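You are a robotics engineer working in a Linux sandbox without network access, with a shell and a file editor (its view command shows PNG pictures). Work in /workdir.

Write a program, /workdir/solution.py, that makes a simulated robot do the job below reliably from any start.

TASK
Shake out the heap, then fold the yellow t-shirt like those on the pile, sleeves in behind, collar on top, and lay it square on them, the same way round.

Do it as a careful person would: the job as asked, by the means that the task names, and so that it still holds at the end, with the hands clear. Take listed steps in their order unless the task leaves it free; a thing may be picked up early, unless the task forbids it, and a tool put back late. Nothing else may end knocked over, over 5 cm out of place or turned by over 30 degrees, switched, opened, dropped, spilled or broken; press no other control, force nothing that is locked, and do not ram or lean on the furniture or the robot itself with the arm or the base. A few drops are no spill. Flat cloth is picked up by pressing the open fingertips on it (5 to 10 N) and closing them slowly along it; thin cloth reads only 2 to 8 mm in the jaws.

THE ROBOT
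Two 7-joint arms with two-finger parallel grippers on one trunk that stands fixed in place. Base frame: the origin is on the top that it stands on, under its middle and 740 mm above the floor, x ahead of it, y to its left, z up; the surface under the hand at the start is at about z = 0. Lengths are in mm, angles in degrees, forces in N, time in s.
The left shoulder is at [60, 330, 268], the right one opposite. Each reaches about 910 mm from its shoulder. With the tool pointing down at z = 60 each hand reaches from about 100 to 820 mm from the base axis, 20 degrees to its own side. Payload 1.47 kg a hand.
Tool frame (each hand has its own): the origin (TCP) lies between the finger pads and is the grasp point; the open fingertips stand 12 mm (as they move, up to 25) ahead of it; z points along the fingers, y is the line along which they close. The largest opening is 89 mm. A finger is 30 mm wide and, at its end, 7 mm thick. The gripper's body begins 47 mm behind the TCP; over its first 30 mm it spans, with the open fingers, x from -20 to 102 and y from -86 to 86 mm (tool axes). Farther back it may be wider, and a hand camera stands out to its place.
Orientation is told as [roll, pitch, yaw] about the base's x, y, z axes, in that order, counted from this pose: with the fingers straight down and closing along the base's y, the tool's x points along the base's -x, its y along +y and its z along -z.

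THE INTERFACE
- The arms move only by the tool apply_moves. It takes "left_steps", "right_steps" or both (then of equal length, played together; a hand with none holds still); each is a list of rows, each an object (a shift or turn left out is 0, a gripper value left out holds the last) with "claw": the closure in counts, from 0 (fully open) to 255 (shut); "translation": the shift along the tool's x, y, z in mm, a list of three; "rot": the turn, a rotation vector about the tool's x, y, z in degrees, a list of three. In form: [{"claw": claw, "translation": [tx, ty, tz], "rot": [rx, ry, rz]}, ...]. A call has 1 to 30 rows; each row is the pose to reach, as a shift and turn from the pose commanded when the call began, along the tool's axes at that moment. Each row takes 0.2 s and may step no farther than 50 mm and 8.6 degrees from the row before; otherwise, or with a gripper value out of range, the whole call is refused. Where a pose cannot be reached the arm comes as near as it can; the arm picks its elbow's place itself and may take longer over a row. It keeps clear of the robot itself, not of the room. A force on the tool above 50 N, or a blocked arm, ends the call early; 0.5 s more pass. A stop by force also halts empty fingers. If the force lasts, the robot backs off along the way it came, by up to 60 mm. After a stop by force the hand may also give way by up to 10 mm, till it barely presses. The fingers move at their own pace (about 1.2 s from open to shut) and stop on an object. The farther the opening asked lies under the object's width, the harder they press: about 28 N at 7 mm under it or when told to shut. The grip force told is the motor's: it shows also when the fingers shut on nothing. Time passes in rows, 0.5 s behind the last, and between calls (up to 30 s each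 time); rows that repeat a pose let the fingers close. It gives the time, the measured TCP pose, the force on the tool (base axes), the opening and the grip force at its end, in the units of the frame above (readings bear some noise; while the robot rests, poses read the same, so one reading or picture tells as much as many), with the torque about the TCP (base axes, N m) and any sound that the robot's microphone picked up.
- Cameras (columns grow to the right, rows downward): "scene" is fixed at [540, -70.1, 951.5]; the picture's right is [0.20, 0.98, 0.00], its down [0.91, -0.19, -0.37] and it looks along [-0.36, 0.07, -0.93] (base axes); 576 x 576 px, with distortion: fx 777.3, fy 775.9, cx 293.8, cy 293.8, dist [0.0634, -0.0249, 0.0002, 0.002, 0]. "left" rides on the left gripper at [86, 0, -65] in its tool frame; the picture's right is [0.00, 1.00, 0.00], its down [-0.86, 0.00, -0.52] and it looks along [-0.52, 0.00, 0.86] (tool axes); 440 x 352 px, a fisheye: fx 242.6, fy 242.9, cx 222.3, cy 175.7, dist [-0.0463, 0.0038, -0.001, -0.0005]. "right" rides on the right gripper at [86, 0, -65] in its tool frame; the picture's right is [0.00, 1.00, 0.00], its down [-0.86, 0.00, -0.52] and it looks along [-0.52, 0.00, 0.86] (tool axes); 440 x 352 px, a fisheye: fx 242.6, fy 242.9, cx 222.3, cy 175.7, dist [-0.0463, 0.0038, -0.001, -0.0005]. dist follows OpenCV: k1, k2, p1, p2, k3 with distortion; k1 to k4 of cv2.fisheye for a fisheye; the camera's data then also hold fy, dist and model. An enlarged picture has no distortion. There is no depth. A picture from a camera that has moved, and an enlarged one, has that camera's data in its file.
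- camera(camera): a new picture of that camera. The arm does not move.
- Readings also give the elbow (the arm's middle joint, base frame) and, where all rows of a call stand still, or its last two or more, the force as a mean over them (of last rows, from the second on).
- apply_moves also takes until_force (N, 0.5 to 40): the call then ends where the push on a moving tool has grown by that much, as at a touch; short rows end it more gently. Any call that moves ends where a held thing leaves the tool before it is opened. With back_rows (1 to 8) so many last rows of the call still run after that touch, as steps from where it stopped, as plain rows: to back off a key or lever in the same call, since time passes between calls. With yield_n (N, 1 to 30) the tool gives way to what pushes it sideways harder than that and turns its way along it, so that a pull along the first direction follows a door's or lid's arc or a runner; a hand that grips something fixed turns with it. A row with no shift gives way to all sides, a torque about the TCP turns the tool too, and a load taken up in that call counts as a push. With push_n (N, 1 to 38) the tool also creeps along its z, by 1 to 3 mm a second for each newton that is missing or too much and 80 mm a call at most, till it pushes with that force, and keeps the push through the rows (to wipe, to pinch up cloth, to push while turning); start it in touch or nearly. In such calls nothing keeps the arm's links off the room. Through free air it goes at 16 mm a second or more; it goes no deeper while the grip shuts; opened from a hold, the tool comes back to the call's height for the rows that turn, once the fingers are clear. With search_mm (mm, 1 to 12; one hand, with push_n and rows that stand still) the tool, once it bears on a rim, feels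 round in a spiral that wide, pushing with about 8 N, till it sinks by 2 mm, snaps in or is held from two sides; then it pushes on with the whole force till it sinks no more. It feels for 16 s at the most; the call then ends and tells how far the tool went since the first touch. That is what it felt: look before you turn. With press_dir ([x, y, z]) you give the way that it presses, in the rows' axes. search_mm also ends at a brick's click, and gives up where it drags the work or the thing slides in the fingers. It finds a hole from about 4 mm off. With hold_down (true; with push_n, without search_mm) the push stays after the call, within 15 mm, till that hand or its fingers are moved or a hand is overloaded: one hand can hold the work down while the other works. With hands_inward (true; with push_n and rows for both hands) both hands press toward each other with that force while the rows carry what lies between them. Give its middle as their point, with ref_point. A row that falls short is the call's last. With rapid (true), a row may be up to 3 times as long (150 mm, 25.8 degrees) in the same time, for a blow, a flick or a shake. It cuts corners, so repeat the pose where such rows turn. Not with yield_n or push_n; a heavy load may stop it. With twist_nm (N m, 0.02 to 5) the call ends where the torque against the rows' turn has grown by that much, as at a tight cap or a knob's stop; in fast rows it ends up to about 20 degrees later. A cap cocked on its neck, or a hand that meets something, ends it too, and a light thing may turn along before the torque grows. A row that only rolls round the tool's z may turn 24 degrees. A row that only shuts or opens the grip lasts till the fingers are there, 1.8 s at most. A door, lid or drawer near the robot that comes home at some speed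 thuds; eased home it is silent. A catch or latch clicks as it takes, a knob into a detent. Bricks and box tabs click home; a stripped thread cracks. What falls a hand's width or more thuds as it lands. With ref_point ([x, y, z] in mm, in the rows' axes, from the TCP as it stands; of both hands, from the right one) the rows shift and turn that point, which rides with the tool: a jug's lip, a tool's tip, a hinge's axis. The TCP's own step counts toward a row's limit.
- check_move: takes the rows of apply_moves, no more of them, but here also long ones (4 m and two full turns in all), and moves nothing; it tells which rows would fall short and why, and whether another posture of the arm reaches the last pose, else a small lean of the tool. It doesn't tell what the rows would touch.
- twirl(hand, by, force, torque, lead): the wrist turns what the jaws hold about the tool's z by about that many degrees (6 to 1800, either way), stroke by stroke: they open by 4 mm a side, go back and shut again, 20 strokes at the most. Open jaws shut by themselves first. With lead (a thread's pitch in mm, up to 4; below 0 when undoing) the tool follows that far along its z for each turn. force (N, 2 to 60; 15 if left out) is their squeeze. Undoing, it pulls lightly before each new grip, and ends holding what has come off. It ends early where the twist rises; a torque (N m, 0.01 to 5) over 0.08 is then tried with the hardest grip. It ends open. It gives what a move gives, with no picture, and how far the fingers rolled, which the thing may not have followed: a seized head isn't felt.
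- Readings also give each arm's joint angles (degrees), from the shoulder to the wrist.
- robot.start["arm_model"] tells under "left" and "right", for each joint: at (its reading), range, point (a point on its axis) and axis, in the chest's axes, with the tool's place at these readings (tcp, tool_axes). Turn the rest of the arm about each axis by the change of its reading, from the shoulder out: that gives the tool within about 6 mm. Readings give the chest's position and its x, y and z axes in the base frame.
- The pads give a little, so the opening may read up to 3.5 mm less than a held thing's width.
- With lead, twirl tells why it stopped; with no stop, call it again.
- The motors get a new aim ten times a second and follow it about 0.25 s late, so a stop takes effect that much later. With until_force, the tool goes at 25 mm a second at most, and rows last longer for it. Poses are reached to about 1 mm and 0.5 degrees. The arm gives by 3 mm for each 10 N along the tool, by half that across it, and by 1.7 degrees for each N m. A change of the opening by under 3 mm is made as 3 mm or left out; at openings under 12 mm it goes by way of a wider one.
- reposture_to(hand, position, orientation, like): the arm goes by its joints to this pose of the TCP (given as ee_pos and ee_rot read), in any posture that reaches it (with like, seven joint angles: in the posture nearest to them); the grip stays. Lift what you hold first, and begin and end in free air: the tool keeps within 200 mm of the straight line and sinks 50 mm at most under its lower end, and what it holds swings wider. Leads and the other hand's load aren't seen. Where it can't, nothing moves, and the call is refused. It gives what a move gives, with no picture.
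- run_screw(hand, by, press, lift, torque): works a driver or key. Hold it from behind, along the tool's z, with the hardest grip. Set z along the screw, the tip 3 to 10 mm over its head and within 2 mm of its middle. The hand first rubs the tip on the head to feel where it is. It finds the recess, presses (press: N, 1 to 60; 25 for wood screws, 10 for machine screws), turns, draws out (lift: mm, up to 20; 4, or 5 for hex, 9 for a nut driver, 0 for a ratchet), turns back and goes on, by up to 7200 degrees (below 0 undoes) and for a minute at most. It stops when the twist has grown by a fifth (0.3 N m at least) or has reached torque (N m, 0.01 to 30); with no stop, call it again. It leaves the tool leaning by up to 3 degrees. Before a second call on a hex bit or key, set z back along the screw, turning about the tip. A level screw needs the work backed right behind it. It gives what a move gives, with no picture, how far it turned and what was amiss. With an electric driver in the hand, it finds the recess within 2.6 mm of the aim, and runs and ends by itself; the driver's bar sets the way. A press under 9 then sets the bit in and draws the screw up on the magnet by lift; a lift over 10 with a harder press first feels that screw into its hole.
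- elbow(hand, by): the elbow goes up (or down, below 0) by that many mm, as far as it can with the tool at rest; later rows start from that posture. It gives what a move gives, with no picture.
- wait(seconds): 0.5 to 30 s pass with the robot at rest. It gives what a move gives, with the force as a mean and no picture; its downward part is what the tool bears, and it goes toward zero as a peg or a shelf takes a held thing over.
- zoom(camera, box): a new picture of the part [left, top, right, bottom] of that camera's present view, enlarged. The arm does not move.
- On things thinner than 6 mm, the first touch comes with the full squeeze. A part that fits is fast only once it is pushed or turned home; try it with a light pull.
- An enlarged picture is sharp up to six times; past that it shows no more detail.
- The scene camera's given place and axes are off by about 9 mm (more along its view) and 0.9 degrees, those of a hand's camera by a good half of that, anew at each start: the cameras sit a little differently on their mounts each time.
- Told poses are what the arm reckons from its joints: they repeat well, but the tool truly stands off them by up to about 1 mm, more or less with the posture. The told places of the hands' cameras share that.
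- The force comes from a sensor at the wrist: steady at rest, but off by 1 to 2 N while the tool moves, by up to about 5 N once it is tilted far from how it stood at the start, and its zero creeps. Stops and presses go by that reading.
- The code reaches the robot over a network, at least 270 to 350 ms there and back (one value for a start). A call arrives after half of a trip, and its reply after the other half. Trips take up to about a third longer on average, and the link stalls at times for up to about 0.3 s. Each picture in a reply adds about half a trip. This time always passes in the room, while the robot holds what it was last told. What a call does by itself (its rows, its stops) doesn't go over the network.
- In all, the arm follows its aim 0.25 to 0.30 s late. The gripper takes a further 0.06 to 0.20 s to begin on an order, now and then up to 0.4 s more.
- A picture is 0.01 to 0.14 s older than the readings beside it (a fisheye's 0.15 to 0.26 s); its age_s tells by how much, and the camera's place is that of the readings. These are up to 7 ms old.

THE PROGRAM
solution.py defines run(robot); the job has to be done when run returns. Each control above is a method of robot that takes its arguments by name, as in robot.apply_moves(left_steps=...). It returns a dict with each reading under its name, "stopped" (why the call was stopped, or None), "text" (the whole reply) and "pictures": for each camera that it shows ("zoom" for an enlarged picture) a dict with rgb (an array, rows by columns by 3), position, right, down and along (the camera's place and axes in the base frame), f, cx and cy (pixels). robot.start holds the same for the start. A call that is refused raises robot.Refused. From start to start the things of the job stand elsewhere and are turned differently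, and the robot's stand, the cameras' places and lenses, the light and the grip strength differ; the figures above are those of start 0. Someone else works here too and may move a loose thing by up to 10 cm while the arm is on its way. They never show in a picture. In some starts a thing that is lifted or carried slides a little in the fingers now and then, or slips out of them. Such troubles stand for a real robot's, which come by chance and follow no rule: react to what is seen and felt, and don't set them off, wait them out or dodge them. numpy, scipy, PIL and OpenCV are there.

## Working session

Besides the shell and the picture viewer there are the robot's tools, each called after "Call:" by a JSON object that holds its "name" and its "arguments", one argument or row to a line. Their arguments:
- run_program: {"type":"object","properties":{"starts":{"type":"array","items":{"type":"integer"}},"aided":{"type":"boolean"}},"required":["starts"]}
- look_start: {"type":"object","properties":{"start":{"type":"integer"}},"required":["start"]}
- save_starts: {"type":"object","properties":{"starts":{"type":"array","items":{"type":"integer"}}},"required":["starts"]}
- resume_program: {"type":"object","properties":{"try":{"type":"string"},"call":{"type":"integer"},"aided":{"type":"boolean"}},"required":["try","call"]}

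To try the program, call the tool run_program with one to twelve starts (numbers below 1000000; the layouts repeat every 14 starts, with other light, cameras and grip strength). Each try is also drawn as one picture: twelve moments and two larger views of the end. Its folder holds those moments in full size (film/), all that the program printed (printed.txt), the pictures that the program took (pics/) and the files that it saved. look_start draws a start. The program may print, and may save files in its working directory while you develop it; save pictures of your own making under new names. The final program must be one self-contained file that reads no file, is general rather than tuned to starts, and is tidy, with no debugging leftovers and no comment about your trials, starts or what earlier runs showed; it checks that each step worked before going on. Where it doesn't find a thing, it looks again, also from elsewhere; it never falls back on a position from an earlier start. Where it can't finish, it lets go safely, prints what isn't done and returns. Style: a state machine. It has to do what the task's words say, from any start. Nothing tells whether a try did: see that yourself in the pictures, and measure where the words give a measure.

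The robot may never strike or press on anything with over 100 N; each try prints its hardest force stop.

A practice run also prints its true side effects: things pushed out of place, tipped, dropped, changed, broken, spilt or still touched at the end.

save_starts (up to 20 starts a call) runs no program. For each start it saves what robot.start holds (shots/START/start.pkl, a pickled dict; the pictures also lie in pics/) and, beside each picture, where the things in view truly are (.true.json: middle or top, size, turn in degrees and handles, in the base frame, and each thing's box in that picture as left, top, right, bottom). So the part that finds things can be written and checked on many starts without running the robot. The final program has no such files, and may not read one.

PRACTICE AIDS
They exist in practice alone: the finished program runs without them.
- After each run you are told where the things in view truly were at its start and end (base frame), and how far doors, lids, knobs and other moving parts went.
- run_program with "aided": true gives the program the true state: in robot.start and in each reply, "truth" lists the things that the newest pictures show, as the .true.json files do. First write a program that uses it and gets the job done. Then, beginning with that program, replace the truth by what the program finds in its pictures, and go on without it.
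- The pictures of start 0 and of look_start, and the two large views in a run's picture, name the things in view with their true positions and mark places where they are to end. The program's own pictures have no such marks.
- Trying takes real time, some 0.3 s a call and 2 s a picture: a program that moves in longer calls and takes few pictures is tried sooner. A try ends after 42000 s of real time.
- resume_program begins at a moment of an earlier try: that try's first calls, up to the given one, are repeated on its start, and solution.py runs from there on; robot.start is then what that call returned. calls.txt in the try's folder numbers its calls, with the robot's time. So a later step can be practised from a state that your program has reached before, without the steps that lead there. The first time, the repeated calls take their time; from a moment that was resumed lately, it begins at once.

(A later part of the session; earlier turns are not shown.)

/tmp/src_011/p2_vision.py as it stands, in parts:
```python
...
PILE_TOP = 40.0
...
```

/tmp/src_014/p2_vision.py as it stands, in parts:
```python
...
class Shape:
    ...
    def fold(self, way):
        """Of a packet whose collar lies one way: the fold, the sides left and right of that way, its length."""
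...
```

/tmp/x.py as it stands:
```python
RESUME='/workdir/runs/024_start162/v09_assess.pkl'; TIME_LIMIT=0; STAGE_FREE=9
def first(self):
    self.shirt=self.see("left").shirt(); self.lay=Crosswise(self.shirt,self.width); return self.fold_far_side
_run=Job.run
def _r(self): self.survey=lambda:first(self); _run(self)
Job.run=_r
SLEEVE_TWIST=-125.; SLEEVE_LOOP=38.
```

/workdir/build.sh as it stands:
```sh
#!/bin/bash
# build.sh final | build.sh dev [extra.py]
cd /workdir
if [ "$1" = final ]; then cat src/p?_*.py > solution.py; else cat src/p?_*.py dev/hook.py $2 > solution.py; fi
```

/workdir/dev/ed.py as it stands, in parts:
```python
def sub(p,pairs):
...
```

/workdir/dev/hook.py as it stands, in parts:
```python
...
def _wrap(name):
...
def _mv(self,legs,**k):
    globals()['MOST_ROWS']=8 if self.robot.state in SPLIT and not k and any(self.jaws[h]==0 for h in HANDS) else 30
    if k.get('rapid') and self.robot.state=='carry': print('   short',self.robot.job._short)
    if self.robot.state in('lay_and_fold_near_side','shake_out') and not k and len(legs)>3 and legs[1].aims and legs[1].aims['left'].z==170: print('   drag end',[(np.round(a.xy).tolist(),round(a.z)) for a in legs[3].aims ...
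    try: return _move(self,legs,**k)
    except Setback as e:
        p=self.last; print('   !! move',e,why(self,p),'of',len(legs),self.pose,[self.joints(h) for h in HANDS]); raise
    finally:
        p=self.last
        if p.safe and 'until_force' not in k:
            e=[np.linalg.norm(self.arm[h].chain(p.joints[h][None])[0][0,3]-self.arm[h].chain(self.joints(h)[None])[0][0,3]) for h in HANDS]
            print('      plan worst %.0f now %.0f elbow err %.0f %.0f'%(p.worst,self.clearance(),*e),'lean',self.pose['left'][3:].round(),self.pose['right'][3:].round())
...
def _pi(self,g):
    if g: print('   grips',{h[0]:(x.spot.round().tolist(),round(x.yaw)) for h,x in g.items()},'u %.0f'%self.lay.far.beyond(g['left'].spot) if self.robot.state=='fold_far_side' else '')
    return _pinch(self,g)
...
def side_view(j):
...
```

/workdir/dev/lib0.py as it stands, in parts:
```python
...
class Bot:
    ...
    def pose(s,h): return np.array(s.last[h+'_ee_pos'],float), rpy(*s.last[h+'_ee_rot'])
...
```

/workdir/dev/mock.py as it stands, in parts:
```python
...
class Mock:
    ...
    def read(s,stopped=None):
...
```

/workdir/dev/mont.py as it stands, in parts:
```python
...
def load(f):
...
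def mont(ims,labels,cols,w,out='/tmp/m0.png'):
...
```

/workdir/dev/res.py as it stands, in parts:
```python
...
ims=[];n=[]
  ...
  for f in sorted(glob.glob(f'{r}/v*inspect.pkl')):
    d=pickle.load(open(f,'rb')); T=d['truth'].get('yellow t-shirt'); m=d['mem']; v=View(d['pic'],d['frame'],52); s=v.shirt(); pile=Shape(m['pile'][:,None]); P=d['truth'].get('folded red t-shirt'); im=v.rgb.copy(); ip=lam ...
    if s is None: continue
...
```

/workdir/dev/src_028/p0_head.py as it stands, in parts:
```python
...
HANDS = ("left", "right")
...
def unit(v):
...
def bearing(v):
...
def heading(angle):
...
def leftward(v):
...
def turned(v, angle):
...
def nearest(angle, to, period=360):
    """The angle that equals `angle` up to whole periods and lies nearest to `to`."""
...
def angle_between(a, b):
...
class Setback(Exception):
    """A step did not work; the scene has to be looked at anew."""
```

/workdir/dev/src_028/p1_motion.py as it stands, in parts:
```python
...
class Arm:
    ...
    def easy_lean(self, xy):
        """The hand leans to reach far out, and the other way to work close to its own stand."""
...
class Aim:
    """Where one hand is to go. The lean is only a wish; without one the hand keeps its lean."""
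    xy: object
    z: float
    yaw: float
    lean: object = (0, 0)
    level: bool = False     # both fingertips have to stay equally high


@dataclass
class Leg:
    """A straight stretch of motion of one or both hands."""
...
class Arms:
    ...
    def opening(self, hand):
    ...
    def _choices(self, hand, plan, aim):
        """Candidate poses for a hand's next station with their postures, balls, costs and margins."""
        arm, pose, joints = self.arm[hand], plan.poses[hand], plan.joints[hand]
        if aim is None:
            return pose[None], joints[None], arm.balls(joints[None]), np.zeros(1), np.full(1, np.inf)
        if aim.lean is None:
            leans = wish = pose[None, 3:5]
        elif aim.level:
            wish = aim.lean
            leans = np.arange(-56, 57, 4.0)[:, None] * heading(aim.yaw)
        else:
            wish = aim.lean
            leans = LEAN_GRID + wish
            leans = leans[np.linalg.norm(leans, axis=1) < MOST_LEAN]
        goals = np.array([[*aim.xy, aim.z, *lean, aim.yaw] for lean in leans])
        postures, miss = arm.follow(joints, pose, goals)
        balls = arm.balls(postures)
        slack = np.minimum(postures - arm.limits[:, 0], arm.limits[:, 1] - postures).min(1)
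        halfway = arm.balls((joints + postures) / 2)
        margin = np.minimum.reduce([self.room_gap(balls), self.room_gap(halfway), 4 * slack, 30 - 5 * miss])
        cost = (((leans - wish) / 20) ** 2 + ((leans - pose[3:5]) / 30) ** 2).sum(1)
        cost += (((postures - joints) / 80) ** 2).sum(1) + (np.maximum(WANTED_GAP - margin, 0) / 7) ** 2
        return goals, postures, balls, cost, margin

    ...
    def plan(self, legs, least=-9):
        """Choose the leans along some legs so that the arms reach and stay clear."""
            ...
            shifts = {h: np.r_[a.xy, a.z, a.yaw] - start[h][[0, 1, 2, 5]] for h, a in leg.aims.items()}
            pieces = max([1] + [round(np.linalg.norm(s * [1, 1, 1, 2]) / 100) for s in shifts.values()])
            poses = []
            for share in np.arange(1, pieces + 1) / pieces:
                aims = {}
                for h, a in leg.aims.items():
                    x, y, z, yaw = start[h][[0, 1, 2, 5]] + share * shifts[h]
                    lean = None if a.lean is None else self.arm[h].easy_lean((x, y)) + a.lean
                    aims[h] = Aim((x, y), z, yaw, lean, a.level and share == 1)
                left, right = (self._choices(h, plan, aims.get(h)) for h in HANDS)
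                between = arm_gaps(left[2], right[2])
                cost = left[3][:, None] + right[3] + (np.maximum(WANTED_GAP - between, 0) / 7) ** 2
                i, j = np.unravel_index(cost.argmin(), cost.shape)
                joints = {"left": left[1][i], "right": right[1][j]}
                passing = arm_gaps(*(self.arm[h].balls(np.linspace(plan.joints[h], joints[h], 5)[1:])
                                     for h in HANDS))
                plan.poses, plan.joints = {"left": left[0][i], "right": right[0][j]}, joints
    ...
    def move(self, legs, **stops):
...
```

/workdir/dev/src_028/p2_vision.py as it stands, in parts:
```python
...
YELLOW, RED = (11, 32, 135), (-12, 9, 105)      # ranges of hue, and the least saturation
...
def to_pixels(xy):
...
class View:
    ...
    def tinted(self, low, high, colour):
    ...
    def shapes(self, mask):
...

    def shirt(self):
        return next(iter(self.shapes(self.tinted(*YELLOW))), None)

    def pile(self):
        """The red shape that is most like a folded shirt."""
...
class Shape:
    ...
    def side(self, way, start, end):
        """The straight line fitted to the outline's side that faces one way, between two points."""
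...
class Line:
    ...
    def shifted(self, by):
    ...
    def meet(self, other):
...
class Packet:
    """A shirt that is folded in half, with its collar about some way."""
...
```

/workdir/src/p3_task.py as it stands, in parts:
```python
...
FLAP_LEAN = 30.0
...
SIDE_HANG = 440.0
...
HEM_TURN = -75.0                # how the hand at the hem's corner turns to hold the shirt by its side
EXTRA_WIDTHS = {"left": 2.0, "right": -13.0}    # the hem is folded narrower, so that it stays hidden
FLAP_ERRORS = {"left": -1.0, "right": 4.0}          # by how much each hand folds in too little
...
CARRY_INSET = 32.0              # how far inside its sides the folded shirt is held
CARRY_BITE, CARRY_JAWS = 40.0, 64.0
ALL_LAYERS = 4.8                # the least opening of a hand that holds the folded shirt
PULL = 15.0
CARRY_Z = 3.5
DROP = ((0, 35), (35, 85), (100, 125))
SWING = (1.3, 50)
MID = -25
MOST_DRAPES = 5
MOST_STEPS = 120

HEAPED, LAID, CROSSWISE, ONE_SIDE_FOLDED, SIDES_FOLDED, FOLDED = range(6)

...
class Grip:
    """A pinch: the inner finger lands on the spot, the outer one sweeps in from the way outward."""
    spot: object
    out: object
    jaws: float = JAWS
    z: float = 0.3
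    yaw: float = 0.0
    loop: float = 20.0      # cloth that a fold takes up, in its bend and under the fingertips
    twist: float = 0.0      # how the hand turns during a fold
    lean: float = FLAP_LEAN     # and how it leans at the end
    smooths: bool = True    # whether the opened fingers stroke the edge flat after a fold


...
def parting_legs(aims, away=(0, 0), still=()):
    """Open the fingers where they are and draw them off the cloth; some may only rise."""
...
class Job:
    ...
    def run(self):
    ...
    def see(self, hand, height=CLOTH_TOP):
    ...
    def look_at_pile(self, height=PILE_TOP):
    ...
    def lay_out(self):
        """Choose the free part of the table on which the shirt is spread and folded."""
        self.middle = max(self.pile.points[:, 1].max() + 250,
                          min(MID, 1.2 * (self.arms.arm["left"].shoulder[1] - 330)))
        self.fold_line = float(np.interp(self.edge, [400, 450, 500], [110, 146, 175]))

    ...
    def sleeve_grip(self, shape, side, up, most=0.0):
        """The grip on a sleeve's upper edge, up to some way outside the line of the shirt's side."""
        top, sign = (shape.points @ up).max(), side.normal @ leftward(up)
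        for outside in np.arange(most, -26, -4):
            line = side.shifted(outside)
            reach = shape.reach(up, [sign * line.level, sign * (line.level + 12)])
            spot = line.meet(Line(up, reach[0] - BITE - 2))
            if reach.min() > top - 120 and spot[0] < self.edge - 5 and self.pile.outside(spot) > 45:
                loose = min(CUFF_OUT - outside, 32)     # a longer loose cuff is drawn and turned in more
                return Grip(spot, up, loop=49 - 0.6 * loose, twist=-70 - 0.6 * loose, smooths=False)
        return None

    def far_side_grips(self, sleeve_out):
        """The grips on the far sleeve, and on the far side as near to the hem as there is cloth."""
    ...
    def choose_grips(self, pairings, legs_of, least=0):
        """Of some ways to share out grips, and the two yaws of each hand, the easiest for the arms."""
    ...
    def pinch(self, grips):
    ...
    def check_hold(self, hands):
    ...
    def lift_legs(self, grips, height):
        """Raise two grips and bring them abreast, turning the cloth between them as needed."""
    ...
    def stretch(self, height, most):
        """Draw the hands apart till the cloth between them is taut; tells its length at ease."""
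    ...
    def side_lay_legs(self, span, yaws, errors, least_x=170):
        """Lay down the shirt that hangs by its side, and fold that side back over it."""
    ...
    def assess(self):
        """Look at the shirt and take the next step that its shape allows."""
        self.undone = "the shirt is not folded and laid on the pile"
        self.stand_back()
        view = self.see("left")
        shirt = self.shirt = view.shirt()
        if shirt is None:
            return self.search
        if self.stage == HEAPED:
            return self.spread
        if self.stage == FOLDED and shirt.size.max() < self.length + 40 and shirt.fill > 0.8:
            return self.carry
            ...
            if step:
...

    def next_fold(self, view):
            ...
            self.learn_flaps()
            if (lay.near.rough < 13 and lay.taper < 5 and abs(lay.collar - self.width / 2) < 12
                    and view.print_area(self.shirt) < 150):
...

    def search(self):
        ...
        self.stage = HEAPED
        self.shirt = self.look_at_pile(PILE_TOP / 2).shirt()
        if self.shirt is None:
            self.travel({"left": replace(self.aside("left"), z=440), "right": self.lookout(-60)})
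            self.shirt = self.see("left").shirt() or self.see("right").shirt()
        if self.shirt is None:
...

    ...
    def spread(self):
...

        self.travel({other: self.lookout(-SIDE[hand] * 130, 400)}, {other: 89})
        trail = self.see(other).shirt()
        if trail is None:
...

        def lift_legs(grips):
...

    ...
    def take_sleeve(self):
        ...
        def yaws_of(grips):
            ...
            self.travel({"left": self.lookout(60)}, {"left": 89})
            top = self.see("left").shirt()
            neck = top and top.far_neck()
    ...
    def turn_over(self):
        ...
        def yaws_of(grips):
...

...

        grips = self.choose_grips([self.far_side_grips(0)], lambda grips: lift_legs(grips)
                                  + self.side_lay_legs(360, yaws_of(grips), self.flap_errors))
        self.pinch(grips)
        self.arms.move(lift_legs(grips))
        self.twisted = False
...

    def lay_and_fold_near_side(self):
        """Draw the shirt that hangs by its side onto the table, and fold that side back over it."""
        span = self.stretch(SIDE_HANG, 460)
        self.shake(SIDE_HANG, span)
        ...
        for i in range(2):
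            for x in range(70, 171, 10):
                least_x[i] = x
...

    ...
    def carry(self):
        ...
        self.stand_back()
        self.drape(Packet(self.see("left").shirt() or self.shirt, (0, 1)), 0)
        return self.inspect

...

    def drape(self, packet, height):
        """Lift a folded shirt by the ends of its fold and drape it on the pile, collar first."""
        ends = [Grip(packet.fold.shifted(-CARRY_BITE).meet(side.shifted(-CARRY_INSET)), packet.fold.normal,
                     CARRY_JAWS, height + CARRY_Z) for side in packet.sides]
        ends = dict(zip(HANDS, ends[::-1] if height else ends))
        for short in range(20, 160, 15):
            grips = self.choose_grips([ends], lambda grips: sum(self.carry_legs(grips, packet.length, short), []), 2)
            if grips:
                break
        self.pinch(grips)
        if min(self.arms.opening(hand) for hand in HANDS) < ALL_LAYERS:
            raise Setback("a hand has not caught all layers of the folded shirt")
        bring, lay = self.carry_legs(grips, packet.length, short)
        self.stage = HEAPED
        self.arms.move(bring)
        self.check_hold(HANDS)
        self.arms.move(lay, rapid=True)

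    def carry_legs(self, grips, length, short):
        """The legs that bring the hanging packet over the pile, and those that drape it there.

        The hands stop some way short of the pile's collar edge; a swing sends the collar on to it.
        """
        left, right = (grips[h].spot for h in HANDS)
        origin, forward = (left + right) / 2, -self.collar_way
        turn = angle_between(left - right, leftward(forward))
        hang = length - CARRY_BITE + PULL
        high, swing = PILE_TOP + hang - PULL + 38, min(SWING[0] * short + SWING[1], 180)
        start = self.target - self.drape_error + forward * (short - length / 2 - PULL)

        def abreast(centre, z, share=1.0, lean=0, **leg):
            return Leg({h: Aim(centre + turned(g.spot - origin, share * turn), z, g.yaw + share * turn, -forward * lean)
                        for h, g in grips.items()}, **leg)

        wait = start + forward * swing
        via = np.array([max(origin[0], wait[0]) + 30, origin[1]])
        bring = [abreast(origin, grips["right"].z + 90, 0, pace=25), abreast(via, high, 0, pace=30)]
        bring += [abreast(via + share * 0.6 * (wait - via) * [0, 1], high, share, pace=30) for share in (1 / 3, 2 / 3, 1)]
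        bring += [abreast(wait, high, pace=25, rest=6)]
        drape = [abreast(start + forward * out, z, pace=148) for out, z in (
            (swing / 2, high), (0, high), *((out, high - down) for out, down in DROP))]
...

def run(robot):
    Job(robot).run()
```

```bash
cd /workdir && python3 - <<'E'
exec(open('dev/ed.py').read())
sub('p2_vision.py',[
('''    def shirt(self):
        return next(iter(self.shapes(self.tinted(*YELLOW))), None)
''','''    def shirt(self, edge):
        """The largest yellow shape on this side of the table's edge."""
        yellow = self.tinted(*YELLOW)
        yellow[:int(to_pixels((edge + 70, 0))[1])] = 0
        return next((shape for shape in self.shapes(yellow) if shape.centre[0] < edge - 20), None)
''')])
sub('p3_task.py',[
('EXTRA_WIDTHS = {"left": 2.0, "right": -13.0}','EXTRA_WIDTHS = {"left": 7.0, "right": -27.0}'),
('loop=49 - 0.6 * loose','loop=40 - 0.4 * loose'),
('[110, 146, 175]','[94, 144, 175]'),
('''        shirt = self.shirt = view.shirt()
        if shirt is None:
            return self.search''','''        shirt = self.shirt = view.shirt(self.edge)
        if shirt is None:
            return self.search'''),
('self.look_at_pile(PILE_TOP / 2).shirt()','self.look_at_pile(PILE_TOP / 2).shirt(self.edge)'),
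('self.see("left").shirt() or self.see("right").shirt()','self.see("left").shirt(self.edge) or self.see("right").shirt(self.edge)'),
('self.see(other).shirt()','self.see(other).shirt(self.edge)'),
('top = self.see("left").shirt()','top = self.see("left").shirt(self.edge)'),
('Packet(self.see("left").shirt() or','Packet(self.see("left").shirt(self.edge) or'),
('''        shirt = self.shirt = view.shirt()
        self.stage = HEAPED''','''        shirt = self.shirt = view.shirt(self.edge)
        self.stage = HEAPED'''),
('abs(lay.collar - self.width / 2) < 12','abs(2 * lay.collar - self.width - EXTRA_WIDTHS["left"]) < 24'),
('span = self.stretch(SIDE_HANG, 460)','span = self.stretch(SIDE_HANG, 510)'),
('for x in range(70, 171, 10):','for x in range(50, 171, 10):'),
('''        grips = self.choose_grips([self.far_side_grips(0)], lambda grips: lift_legs(grips)
                                  + self.side_lay_legs(360, yaws_of(grips), self.flap_errors))
        self.pinch(grips)
''','''        for least_x, least in (([self.fold_line - 20, 170], 6), (170, 0)):
            grips = self.choose_grips([self.far_side_grips(0)], lambda grips: lift_legs(grips)
                                      + self.side_lay_legs(390, yaws_of(grips), self.flap_errors, least_x), least)
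            if grips:
                break
        self.pinch(grips)
'''),
('''    smooths: bool = True ''','''    skew: float = 0.0       # how far the pinch is turned from square to the edge
    smooths: bool = True '''),
(('    def drape(self, packet, height):','def run(robot)'),'''    def drape(self, packet, height):
        """Lift a folded shirt by the ends of its fold and drape it on the pile, collar first.

        The left hand has to lean sideways to reach the pile. It takes its corner as much askew, so
        that the shirt hangs straight from it there.
        """
        ends = [Grip(packet.fold.shifted(-CARRY_BITE).meet(side.shifted(-CARRY_INSET)), packet.fold.normal,
                     CARRY_JAWS, height + CARRY_Z) for side in packet.sides]
        left, right = ends[::-1] if height else ends
        arm, inward, inward_there = self.arms.arm["left"], unit(right.spot - left.spot), leftward(self.collar_way)
        more_lean = (arm.easy_lean(self.target - inward_there * (self.width / 2 - CARRY_INSET)) @ inward_there
                     - max(arm.easy_lean(left.spot) @ inward, CARRY_LEAN))
        left.skew = np.clip(more_lean + SKEW_MORE, 0, MOST_SKEW) * np.sign(angle_between(inward, left.out))
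        left.out = turned(left.out, left.skew)
        for short in range(20, 160, 15):
            grips = self.choose_grips([{"left": left, "right": right}],
                                      lambda grips: sum(self.carry_legs(grips, packet.length, short), []), 2)
            if grips:
                break
        self.pinch(grips)
        if min(self.arms.opening(hand) for hand in HANDS) < ALL_LAYERS:
            raise Setback("a hand has not caught all layers of the folded shirt")
        bring, lay = self.carry_legs(grips, packet.length, short)
        self.stage = HEAPED
        self.arms.move(bring)
        self.check_hold(HANDS)
        self.arms.move(lay, rapid=True)

    def carry_legs(self, grips, length, short):
        """The legs that bring the hanging packet over the pile, and those that drape it there.

        The hands stop some way short of the pile's collar edge; a swing sends the collar on to it.
        """
        left, right = (grips[h].spot for h in HANDS)
        origin, forward = (left + right) / 2, -self.collar_way
        turn = angle_between(left - right, leftward(forward))
        hang = length - CARRY_BITE + PULL
        high, swing = PILE_TOP + hang - PULL + 38, min(SWING[0] * short + SWING[1], 180)
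        start = self.target - self.drape_error + forward * (short - length / 2 - PULL)

        def abreast(centre, z, share=1.0, lean=0, **leg):
            aims = {}
            for hand, grip in grips.items():
                out = turned(grip.spot - origin, share * turn)
                easy = -self.arms.arm[hand].easy_lean(centre + out) @ unit(out)
                sideways = -unit(out) * max(CARRY_LEAN + abs(grip.skew) - easy, 0)
                square = grip.skew * np.interp(z, [PILE_TOP + 30, PILE_TOP + 160], [0, 1])
                aims[hand] = Aim(centre + out, z, grip.yaw + share * turn - square, sideways - forward * lean)
            return Leg(aims, **leg)

        wait = start + forward * swing
        via = np.array([max(origin[0], wait[0]) + 30, origin[1]])
        bring = [abreast(origin, grips["right"].z + 90, 0, pace=25), abreast(via, high, 0, pace=30)]
        bring += [abreast(via + share * 0.6 * (wait - via) * [0, 1], high, share, pace=30) for share in (1 / 3, 2 / 3, 1)]
        bring += [abreast(wait, high, pace=25, rest=6)]
        drape = [abreast(start + forward * out, z, pace=148) for out, z in (
            (swing / 2, high), (0, high), *((out, high - down) for out, down in DROP))]
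        drape += [abreast(start + forward * (hang - short - 12), PILE_TOP + 55, lean=15, pace=22),
                  abreast(start + forward * (hang - short), PILE_TOP + 16, lean=FLAP_LEAN, pace=15)]
        return bring, drape + parting_legs(drape[-1].aims, forward)


'''),
('MID = -25\n','MID = -25\nCARRY_LEAN = 14.0\nSKEW_MORE = 0\nMOST_SKEW = 40\n'),
])
E
sed -i 's/v\.shirt()/v.shirt(d["edge"])/' dev/res.py
python3 - <<'E'
p='/workdir/dev/hook.py'; s=open(p).read()
s=s.replace("""print('   short',self.robot.job._short)""","""print('   short',self.robot.job._short,[[int(x) for h in HANDS for x in st[-1][h][3:]] for _,st in self.plan(legs).stations[:7]])""").replace("self.robot.state=='carry': print","self.robot.state in('carry','lay_again'): print")
s=s.replace("{h[0]:(x.spot.round().tolist(),round(x.yaw))","{h[0]:(x.spot.round().tolist(),round(x.yaw),round(x.skew))")
open(p,'w').write(s)
E
./build.sh dev && DX=-22 H=5 N=19 dev/m2.sh 7,4,11 0,8,1; grep -h "short\|drag end" /tmp/mock/log{7,0,8}.txt; grep -h -A8 "== carry" /tmp/mock/log{7,0,8,4,1,11}.txt | grep grips; grep LOW /tmp/mock/log{7,0,8,4,1,11}.txt | cut -c1-150 | head
```

```text
7 cpu 66 sim 253 survey spread shake_out take_edge shake_out take_slee lay_and_f turn_over lay_and_f fold_far_ fold_in_h carry short 50  inspect let_go | Not done: the folded shirt is not on the pile.
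     {survey: [99, 99, 26, 14, 14], assess: [22, 47, 18, 18, 32], spread: [9, 31, 22, 27, 14], shake_ou: [99, 39, 13, 22, 41], take_edg: [99, 45, 45, 13, 0], take_sle: [16, 40, 68, 35, 5], lay_and_: [59, 36, 20, 30, 42], turn_ove: [99, 45, 45, 12, 0], fold_far: [87, 39, 23, 22, 22], fold_in_: [7, 25, 19, 31, 25], carry: [3, 20, 21, 53, 24], inspect: [60, 99, 60, 38, 7]}
4 cpu 46 sim 220 survey spread shake_out take_edge shake_out take_slee lay_and_f turn_over lay_and_f fold_far_ fold_in_h carry short 20  inspect let_go | Not done: the folded shirt is not on the pile.
     {survey: [99, 99, 28, 14, 14], assess: [13, 20, 22, 34, 23], spread: [99, 44, 31, 14, 6], shake_ou: [99, 19, 15, 40, 15], take_edg: [99, 45, 45, 13, 0], take_sle: [13, 38, 19, 14, 0], lay_and_: [99, 21, 40, 36, 29], turn_ove: [99, 45, 45, 12, 0], fold_far: [99, 36, 30, 15, 24], fold_in_: [13, 23, 38, 22, 29], carry: [9, 17, 15, 42, 31], inspect: [35, 99, 28, 17, 10]}
11 cpu 49 sim 242 survey spread shake_out take_edge shake_out take_slee lay_and_f turn_over lay_and_f fold_far_ fold_in_h carry short 20  inspect let_go | Not done: the folded shirt is not on the pile.
     {survey: [99, 99, 26, 14, 14], assess: [20, 49, 28, 16, 29], spread: [14, 43, 21, 23, 14], shake_ou: [99, 31, 19, 20, 40], take_edg: [99, 45, 45, 13, 0], take_sle: [15, 40, 45, 35, 5], lay_and_: [95, 36, 18, 30, 42], turn_ove: [99, 45, 45, 12, 0], fold_far: [87, 40, 24, 22, 22], fold_in_: [7, 25, 15, 31, 23], carry: [3, 23, 21, 54, 23], inspect: [53, 91, 56, 44, 7]}
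0 cpu 68 sim 243 survey spread shake_out take_edge shake_out take_slee lay_and_f turn_over lay_and_f fold_far_ fold_in_h carry short 20  inspect let_go | Not done: the folded shirt is not on the pile.
     {survey: [99, 41, 11, 16, 14], assess: [29, 20, 21, 23, 28], spread: [85, 22, 21, 25, 15], shake_ou: [96, 28, 19, 23, 23], take_edg: [99, 18, 32, 19, 11], take_sle: [6, 46, 18, 14, 23], lay_and_: [99, 17, 17, 33, 29], turn_ove: [99, 14, 45, 23, 7], fold_far: [99, 17, 12, 33, 22], fold_in_: [8, 15, 28, 32, 32], carry: [15, 24, 14, 43, 23], inspect: [43, 84, 21, 25, 7]}
8 cpu 46 sim 237 survey spread shake_out take_edge shake_out take_slee lay_and_f turn_over lay_and_f fold_far_ fold_in_h carry short 20  inspect let_go | Not done: the folded shirt is not on the pile.
     {survey: [99, 99, 23, 14, 14], assess: [12, 22, 26, 17, 29], spread: [53, 44, 20, 22, 14], shake_ou: [99, 26, 17, 20, 40], take_edg: [99, 45, 45, 13, 0], take_sle: [14, 40, 40, 35, 5], lay_and_: [59, 36, 20, 30, 42], turn_ove: [99, 45, 45, 12, 0], fold_far: [89, 39, 29, 22, 22], fold_in_: [15, 13, 33, 21, 31], carry: [4, 19, 21, 58, 21], inspect: [26, 43, 40, 47, 7]}
1 cpu 45 sim 241 survey spread shake_out take_edge shake_out take_slee lay_and_f turn_over lay_and_f fold_far_ fold_in_h carry short 20  inspect let_go | Not done: the folded shirt is not on the pile.
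     {survey: [99, 99, 17, 14, 14], assess: [31, 23, 23, 17, 24], spread: [67, 44, 16, 14, 10], shake_ou: [99, 55, 20, 13, 28], take_edg: [99, 45, 45, 13, 0], take_sle: [37, 45, 14, 14, 13], lay_and_: [99, 43, 24, 29, 37], turn_ove: [99, 45, 45, 12, 0], fold_far: [85, 45, 28, 22, 22], fold_in_: [9, 25, 18, 31, 25], carry: [9, 34, 18, 35, 21], inspect: [75, 99, 24, 32, 7]}
L7
   ?? best between -1 (1,18) leg 14 L[306, 232, 50, -8, -30, 180] R[160, 232, 50, -8, 2, 360]
   ?? best between 16 (20,2) leg 0 L[160, -219, 111, -16, 0, 180] R[306, -219, 111, -36, 0, 180]
   ?? best between 2 (20,3) leg 16 L[49, -511, 282, -33, -45, 98] R[69, -654, 282, -2, -10, 98]
   ?? best between -15 (20,3) leg 16 L[49, -511, 282, -33, -45, 98] R[69, -654, 282, -10, -10, 278]
   ?? best between -4 (11,2) leg 17 L[64, -509, 248, -32, -45, 98] R[84, -652, 248, -2, 14, 98]
L4
   ?? best between 12 (18,22) leg 14 L[191, 287, 50, -20, -45, 180] R[334, 287, 50, -20, 4, 180]
   ?? best left own 3 (18,1) leg 14 L[191, 287, 50, -28, -5, 0] R[334, 287, 50, -20, 4, 180]
L11
   ?? best between 0 (1,18) leg 14 L[306, 231, 50, -8, -30, 180] R[160, 231, 50, -8, 2, 360]
   ?? best between 17 (20,2) leg 0 L[160, -219, 111, -16, 0, 180] R[305, -219, 111, -36, 0, 180]
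L0
   ?? best between -8 (22,17) leg 0 L[276, -255, 193, -8, -32, 247] R[190, -282, 140, -16, 0, 180]
   ?? best between -14 (21,17) leg 0 L[276, -255, 193, -24, -24, 112] R[190, -282, 140, -16, 0, 180]
   ?? best right miss 8 (0,0) leg 0 L[256, -206, 275, -8, -32, 135] R[145, -282, 118, -24, 0, 180]
   ?? best between 6 (23,18) leg 0 L[276, -255, 193, -16, -24, 247] R[145, -282, 118, -24, 0, 180]
   ?? best right miss 8 (0,0) leg 0 L[276, -255, 193, -16, -8, 247] R[110, -302, 100, -24, 0, 180]
L8
   ?? best between -7 (21,1) leg 0 L[164, -309, 110, -9, -39, 77] R[423, -637, 330, 0, 0, 180]
   ?? best between -7 (22,1) leg 0 L[164, -309, 110, -9, -39, 257] R[423, -637, 330, 0, 0, 180]
   ?? best right own -11 (22,1) leg 0 L[423, 345, 330, 0, 0, 180] R[164, -309, 110, -12, -55, 257]
   ?? best right own -11 (21,1) leg 0 L[423, 345, 330, 0, 0, 180] R[164, -309, 110, -12, -55, 77]
L1
   ?? best padded -1 (12,20) leg 6 L[377, -161, 0, 0, -8, 270] R[190, -137, 140, -8, 0, 360]
   ?? best padded -1 (12,20) leg 6 L[377, -161, 0, 0, -8, 90] R[190, -137, 140, -8, 0, 360]
   drag end [([134.0, 188.0], 45), ([134.0, -238.0], 45)]
   drag end [([180.0, 169.0], 276), ([180.0, -139.0], 276)]
   drag end [([91.0, 157.0], 45), ([134.0, -207.0], 45)]
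   drag end [([116.0, 157.0], 45), ([94.0, -207.0], 45)]
   short 50 [[-4, -43, 97, -1, -2, 97], [-23, -44, 97, -1, 5, 97], [-31, -44, 97, -1, 13, 97], [-21, -35, 97, -1, 13, 97], [-25, -42, 88, -1, 13, 97], [-13, -44, 74, -8, 11, 97], [-19, -46, 68, -15, -14, 97]]
   drag end [([120.0, 49.0], 106), ([120.0, -383.0], 106)]
   drag end [([180.0, 28.0], 328), ([180.0, -282.0], 328)]
   drag end [([70.0, 16.0], 94), ([85.0, -349.0], 45)]
   drag end [([80.0, 16.0], 71), ([50.0, -349.0], 55)]
   short 20 [[-3, -14, 94, -1, 13, 94], [-5, -15, 94, -9, 13, 94], [-5, -15, 94, -9, 13, 94], [-4, -14, 94, -1, 13, 94], [-1, -14, 94, -1, 13, 94], [-6, -15, 94, -8, 12, 94], [-29, -24, 94, -7, -4, 94]]
   drag end [([150.0, 195.0], 77), ([150.0, -245.0], 77)]
   drag end [([180.0, 167.0], 276), ([180.0, -137.0], 276)]
   drag end [([91.0, 157.0], 45), ([134.0, -207.0], 45)]
   drag end [([116.0, 158.0], 45), ([94.0, -208.0], 45)]
   short 20 [[-12, -46, 88, 0, 5, 88], [-30, -46, 88, 0, 5, 88], [-22, -38, 88, 0, -10, 88], [-20, -38, 88, 0, 5, 88], [-25, -46, 78, 0, 13, 88], [-10, -48, 62, -6, 14, 88], [-8, -56, 56, -13, -9, 88]]
   grips {'l': ([109.0, -97.0], 180, 0), 'r': ([253.0, -96.0], 180, 0)} 
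   grips {'l': ([158.0, 43.0], 149, -32), 'r': ([301.0, 45.0], 181, 0)} 
   grips {'l': ([187.0, 100.0], 181, 0), 'r': ([331.0, 102.0], 181, 0)} 
   grips {'l': ([188.0, 44.0], 167, -14), 'r': ([331.0, 46.0], 181, 0)} 
   grips {'l': ([158.0, 43.0], 150, -31), 'r': ([301.0, 46.0], 181, 0)} 
```

```bash
cd /workdir && cat > dev/xr4.py <<'E'
TIME_LIMIT=0; STAGE_FREE=4; MOST_DRAPES=1; SNAP=('carry',); PAT=False
def _carry(self):
    self.drape(Packet(self.see("left").shirt(self.edge), (0, 1)), 0); return self.inspect
Job.carry=_carry; _wrap('carry')
_insp=Job.inspect
def inspect(self):
    r=_insp(self)
    if PAT:
        p=Packet(self.shirt,self.collar_way); l=leftward(p.way); c=self.shirt.centre; yaw=nearest(bearing(p.way),self.arms.pose['right'][5],180)
        for a,b in ((-95,-55),(-95,55),(20,55),(20,-55)):
            xy=c+a*p.way+b*l
            self.arms.move([Leg({'right':Aim(xy,PILE_TOP+z,yaw,level=True)},{'right':50},pace=pc) for z,pc in((70,46),(8,15))]+[Leg({'right':Aim(xy,PILE_TOP+70,yaw,None)})])
        self.drapes=0; _insp(self)
    side_view(self)
    return None
Job.inspect=inspect
R=lambda s,v,**k:dict(RESUME=f'/workdir/runs/028_start{s}/v{v}_carry.pkl',**k)
VARIANTS={175:R(175,16),179:R(179,16),174:R(174,12,PAT=True),176:R(176,15),189:R(189,14)}
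E
./build.sh dev dev/xr4.py
```

```text
(no output)
```

Call:
{"name": "resume_program", "arguments": {
  "try": "028_start175",
  "call": 107,
  "aided": true
}}

```text
start 175: the program ran to its end; ended at 401 s after 13 calls; force stops 0; side effects: none; picture: runs/029_start175/film.png
truly, at the start (base frame, mm): yellow t-shirt middle [311.0, -318.0, 30.0], its own corners (two of the hem, then the upper outer ends) [[392.0, -326.0, 2.0], [318.0, -288.0, 4.0], [309.0, -232.0, 1.0], [381.0, -397.0, 1.0]], the middle of its top edge [210.0, -311.0, 9.0], 18% lying open; folded red t-shirt middle [172.0, -569.0, 31.0], turned 98.0 degrees; black thumb nut middle [382.0, -727.0, 7.0], turned 0.0 degrees; folded grey t-shirt middle [172.0, -578.0, 10.0], turned 95.0 degrees; black thumb nut middle [322.0, -727.0, 7.0], turned 0.0 degrees
truly, at the end (base frame, mm): yellow t-shirt middle [189.0, -577.0, 58.0], its own corners (two of the hem, then the upper outer ends) [[120.0, -679.0, 48.0], [107.0, -521.0, 43.0], [133.0, -547.0, 78.0], [179.0, -667.0, 50.0]], the middle of its top edge [63.0, -585.0, 43.0], 28% lying open; folded red t-shirt middle [172.0, -569.0, 31.0], turned 98.0 degrees; spare sealer arm middle [217.0, -1081.0, 245.0], turned to 115.0 degrees (shut 0.0, open 115.0); folded grey t-shirt middle [172.0, -578.0, 10.0], turned 95.0 degrees; new element middle [396.0, -880.0, 19.0], turned 90.0 degrees; burnt element middle [352.0, -880.0, 19.0], turned 90.0 degrees; jaw cover middle [308.0, -880.0, 21.0], turned 90.0 degrees; strip rest middle [352.0, -880.0, 8.0], turned 90.0 degrees; black thumb nut middle [382.0, -727.0, 7.0], turned 0.0 degrees; spare sealer middle [217.0, -880.0, 56.0], turned 90.0 degrees; black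 thumb nut middle [322.0, -727.0, 7.0], turned 0.0 degrees
truly, parts that move: spare sealer arm turns from 0 (shut) to 115 (open) degrees: 115 at the start, 115 to 115 on the way, 115 at the end
```

Call:
{"name": "resume_program", "arguments": {
  "try": "028_start174",
  "call": 82,
  "aided": true
}}

```text
start 174: the program ran to its end; ended at 328 s after 19 calls; force stops 0; side effects: none; picture: runs/030_start174/film.png
truly, at the start (base frame, mm): yellow t-shirt middle [313.0, -166.0, 30.0], its own corners (two of the hem, then the upper outer ends) [[394.0, -167.0, 2.0], [317.0, -135.0, 4.0], [304.0, -80.0, 1.0], [389.0, -239.0, 1.0]], the middle of its top edge [211.0, -166.0, 9.0], 18% lying open; black thumb nut middle [372.0, -577.0, 7.0], turned 0.0 degrees; folded red t-shirt middle [264.0, -434.0, 31.0], turned 86.0 degrees; black thumb nut middle [432.0, -577.0, 7.0], turned 0.0 degrees; folded grey t-shirt middle [266.0, -433.0, 10.0], turned 83.0 degrees; jaw cover middle [358.0, -730.0, 21.0], turned 90.0 degrees; burnt element middle [402.0, -730.0, 19.0], turned 90.0 degrees; spare sealer middle [267.0, -730.0, 56.0], turned 90.0 degrees; new element middle [446.0, -730.0, 19.0], turned 90.0 degrees; strip rest middle [402.0, -730.0, 8.0], turned 90.0 degrees; spare sealer arm middle [267.0, -931.0, 245.0], turned to 115.0 degrees (shut 0.0, open 115.0); scrap tray middle [157.0, -710.0, 13.0], turned 90.0 degrees
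truly, at the end (base frame, mm): yellow t-shirt middle [278.0, -442.0, 56.0], its own corners (two of the hem, then the upper outer ends) [[165.0, -477.0, 49.0], [170.0, -389.0, 50.0], [246.0, -414.0, 63.0], [273.0, -505.0, 50.0]], the middle of its top edge [153.0, -442.0, 43.0], 26% lying open; folded red t-shirt middle [264.0, -434.0, 31.0], turned 86.0 degrees; spare sealer arm middle [267.0, -931.0, 245.0], turned to 115.0 degrees (shut 0.0, open 115.0); folded grey t-shirt middle [266.0, -433.0, 10.0], turned 83.0 degrees; new element middle [446.0, -730.0, 19.0], turned 90.0 degrees; burnt element middle [402.0, -730.0, 19.0], turned 90.0 degrees; jaw cover middle [358.0, -730.0, 21.0], turned 90.0 degrees; strip rest middle [402.0, -730.0, 8.0], turned 90.0 degrees; black thumb nut middle [432.0, -577.0, 7.0], turned 0.0 degrees; spare sealer middle [267.0, -730.0, 56.0], turned 90.0 degrees; black thumb nut middle [372.0, -577.0, 7.0], turned 0.0 degrees
truly, parts that move: spare sealer arm turns from 0 (shut) to 115 (open) degrees: 115 at the start, 115 to 115 on the way, 115 at the end
```

```bash
cd /workdir; cat > dev/res2.py <<'E'
"python3 dev/res2.py RUNDIRS : inspect views, side views and hidden corners"
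exec(open('/workdir/dev/res.py').read().split("k=min")[0])
for r in sys.argv[1:]:
    for f in sorted(glob.glob(f'{r}/v*inspect.pkl')):
        d=pickle.load(open(f,'rb')); T=d['truth'].get('yellow t-shirt'); P=d['truth'].get('folded red t-shirt') or d['truth'].get('folded grey t-shirt')
        if not P: continue
        c=np.array(P['centre'][:2]); w=heading(P['yaw']); A=np.array([w,leftward(w)]); o=np.array(T['own_corners']); o[:,:2]=(o[:,:2]-c)@A.T; print(f[5:], o.round().astype(int).tolist())
    for f in glob.glob(f'{r}/snap999*'): ims.append(cv2.resize(cv2.imread(f)[60:380,60:365,::-1],(400,420))); n.append(r[-12:])
k=min(len(ims),4); mont([cv2.resize(i,(400,420),interpolation=cv2.INTER_CUBIC) for i in ims],n,k,400)
E
python3 dev/res2.py runs/029* runs/030*; grep -h "short\|own\|grips\|plan w\|apply" runs/029*/log.txt | cut -c1-250; ls -la --time-style=full-iso runs/029*/log.txt runs/030*/log.txt
```

```text
029_start175 size 240 233 rough 14 fill 0.86 print 1802 edges fold 3 collar -8 sides 6 17 ang 0.0 red 3 true box [5. 7.] [-14. -15.] top 88 hemsep 159 neck [ -1. 110.]
030_start174 size 240 199 rough 4 fill 0.90 print 1735 edges fold 7 collar -1 sides 11 -6 ang -2.2 red 3 true box [10.  3.] [-11. -11.] top 81 hemsep 89 neck [-16. 109.]
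030_start174 size 245 200 rough 4 fill 0.91 print 1690 edges fold 2 collar -1 sides 13 -6 ang -1.1 red 3 true box [10. -3.] [-18. -11.] top 76 hemsep 88 neck [-16. 110.]
029_start175/v02_inspect.pkl [[-102, 67, 48], [57, 58, 43], [27, 36, 78], [-98, 7, 50]]
030_start174/v02_inspect.pkl [[-51, 96, 48], [38, 98, 51], [20, 18, 70], [-70, -15, 50]]
030_start174/v03_inspect.pkl [[-50, 96, 49], [38, 97, 50], [19, 19, 63], [-70, -14, 50]]
   grips {'l': ([147.0, 42.0], 152, -29), 'r': ([302.0, 47.0], 182, 0)} 
   #2 t=366.1 [56] apply l [147, 38, 34] F[-2, -2, 14] o6.8 r [306, 53, 34] F[0, -2, 8] o7.5  
      own [[258, 246, 7], [170, 233, 12], [186, 138, 5], [291, 125, 22]] [207.0, 230.0, 2.0]
      plan worst 11 now 18 elbow err 4 5 lean [ -0.   0. 152.] [ -4.  -0. 182.]
   #4 t=372.3 [135] apply l [202, -122, 320] F[-1, 1, 1] o6.5 r [307, -265, 322] F[0, -1, 0] o6.8  
      own [[299, -216, 90], [251, -141, 100], [224, -188, 176], [304, -243, 202]] [238.0, -192.0, 85.0]
   #6 t=378.4 [202] apply l [186, -472, 322] F[0, 1, 0] o6.5 r [210, -648, 320] F[0, -1, 0] o6.8  
      own [[220, -601, 87], [221, -507, 101], [168, -536, 172], [217, -627, 198]] [173.0, -551.0, 84.0]
      plan worst 22 now 22 elbow err 16 2 lean [  6. -43.  97.] [-2. 14. 97.]
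   short 50 [[-4, -43, 97, 6, 13, 97], [-31, -43, 97, 6, 5, 97], [-31, -43, 97, 6, -18, 97], [-21, -35, 97, -1, -18, 97], [-18, -34, 90, -1, -2, 97], [-13, -36, 73, -8, 4, 97], [-20, -46, 67, -15, -13, 97]]
   #8 t=385.6 [277] apply l [283, -460, 179] F[-1, 2, 1] o40.5 r [308, -629, 176] F[0, 0, 0] o40.5  
      plan worst 4 now 57 elbow err 18 0 lean [ -5. -43.  68.] [-8.  0. 97.]
   #9 t=391.8 [281] apply l [421, 349, 354] F[0, 0, 1] o40.5 r [210, -571, 365] F[0, 0, 0] o88.7  
      plan worst 30 now 42 elbow err 5 2 lean [  0.   0. 180.] [  8.   0. 115.]
   #11 t=395.4 [283] apply l [421, 349, 354] F[-1, 0, 0] o40.5 r [433, -888, 352] F[0, 3, 0] o88.7  
      plan worst 14 now 13 elbow err 0 3 lean [  0.   0. 180.] [  7. -27. 180.]
   #12 t=400.4 [286] apply l [196, -287, 137] F[-1, 2, 1] o40.5 r [433, -888, 352] F[0, 2, 0] o88.7  
      plan worst 20 now 13 elbow err 7 0 lean [-15. -38. 270.] [  7. -27. 180.]
-rw-r--r-- 1 agent agent 2624 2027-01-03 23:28:45.675272424 +0000 runs/029_start175/log.txt
-rw-r--r-- 1 agent agent 3574 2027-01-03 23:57:42.896271698 +0000 runs/030_start174/log.txt
```

View /tmp/m0.png

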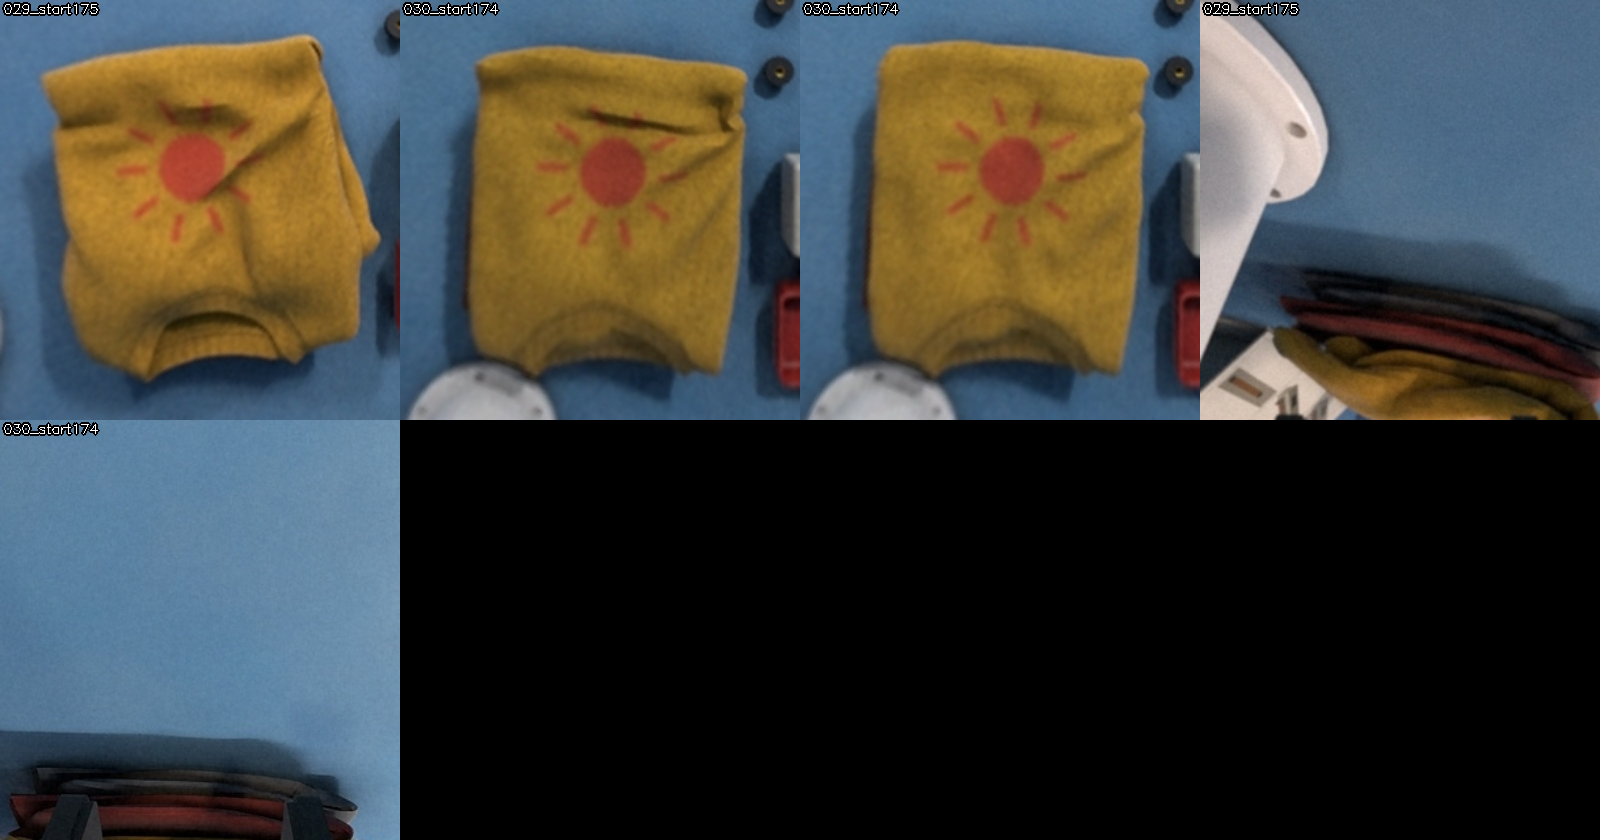

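```bash
cd /workdir && python3 - <<'E'
exec(open('dev/ed.py').read())
sub('p1_motion.py',[
('''    level: bool = False     # both fingertips have to stay equally high
''','''    level: bool = False     # both fingertips have to stay equally high
    leeway: float = 20.0    # how readily the lean may differ from the wish
'''),
('cost = (((leans - wish) / 20) ** 2','cost = (((leans - wish) / aim.leeway) ** 2'),
('Aim((x, y), z, yaw, lean, a.level and share == 1)','Aim((x, y), z, yaw, lean, a.level and share == 1, a.leeway)'),
])
sub('p3_task.py',[
('''        high, swing = PILE_TOP + hang - PULL + 38, min(SWING[0] * short + SWING[1], 180)
''','''        high = PILE_TOP + hang - PULL + 38
'''),
('sideways - forward * lean)','sideways - forward * lean,\n                                 leeway=LEEWAY)'),
('np.interp(z, [PILE_TOP + 30, PILE_TOP + 160], [0, 1])','np.interp(z, [PILE_TOP + 20, PILE_TOP + 110], [0, 1])'),
('wait = start + forward * swing','wait = start + forward * SWING[0][0]'),
('abreast(wait, high, pace=25, rest=6)','abreast(wait, high, lean=SWING_LEAN, pace=25, rest=6)'),
(('        drape = [abreast(start + forward * out, z, pace=148)','        drape += [abreast'),'''        drape = [abreast(start + forward * out, high - down, lean=SWING_LEAN, pace=148) for out, down in SWING[1:]]
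'''),
('PILE_TOP + 55, lean=15,','PILE_TOP + 55, lean=SWING_LEAN,'),
('DROP = ((0, 35), (35, 85), (100, 125))\nSWING = (1.3, 50)\n','SWING = ((0, 0), (45, 0), (90, 0), (45, 0), (0, 0), (0, 55), (25, 100), (80, 130))\nSWING_LEAN = 20\nLEEWAY = 10\nLEAST_SHORT = 20\n'),
('range(20, 160, 15)','range(LEAST_SHORT, 160, 10)'),
])
E
cat > dev/xr5.py <<'E'
TIME_LIMIT=0; STAGE_FREE=4; MOST_DRAPES=1; SNAP=()
def _carry(self):
    self.drape(Packet(self.see("left").shirt(self.edge), (0, 1)), 0); return self.inspect
Job.carry=_carry; _wrap('carry')
R=lambda s,v,**k:dict(RESUME=f'/workdir/runs/028_start{s}/v{v}_carry.pkl',**k)
E
(cat dev/xr5.py; echo "VARIANTS={175:R(175,16,LEAST_SHORT=50),174:R(174,12,LEAST_SHORT=30)}") > /tmp/x.py; ./build.sh dev /tmp/x.py
```

```text
(no output)
```

Call:
{"name": "resume_program", "arguments": {
  "try": "028_start175",
  "call": 107,
  "aided": true
}}

```text
start 175: the program ran to its end; ended at 383 s after 8 calls; force stops 0; side effects: none; picture: runs/031_start175/film.png
truly, at the start (base frame, mm): yellow t-shirt middle [311.0, -318.0, 30.0], its own corners (two of the hem, then the upper outer ends) [[392.0, -326.0, 2.0], [318.0, -288.0, 4.0], [309.0, -232.0, 1.0], [381.0, -397.0, 1.0]], the middle of its top edge [210.0, -311.0, 9.0], 18% lying open; folded red t-shirt middle [172.0, -569.0, 31.0], turned 98.0 degrees; black thumb nut middle [382.0, -727.0, 7.0], turned 0.0 degrees; folded grey t-shirt middle [172.0, -578.0, 10.0], turned 95.0 degrees; black thumb nut middle [322.0, -727.0, 7.0], turned 0.0 degrees
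truly, at the end (base frame, mm): yellow t-shirt middle [96.0, -529.0, 58.0], its own corners (two of the hem, then the upper outer ends) [[110.0, -636.0, 48.0], [109.0, -420.0, 2.0], [57.0, -485.0, 32.0], [107.0, -621.0, 76.0]], the middle of its top edge [23.0, -500.0, 2.0], 19% lying open
```

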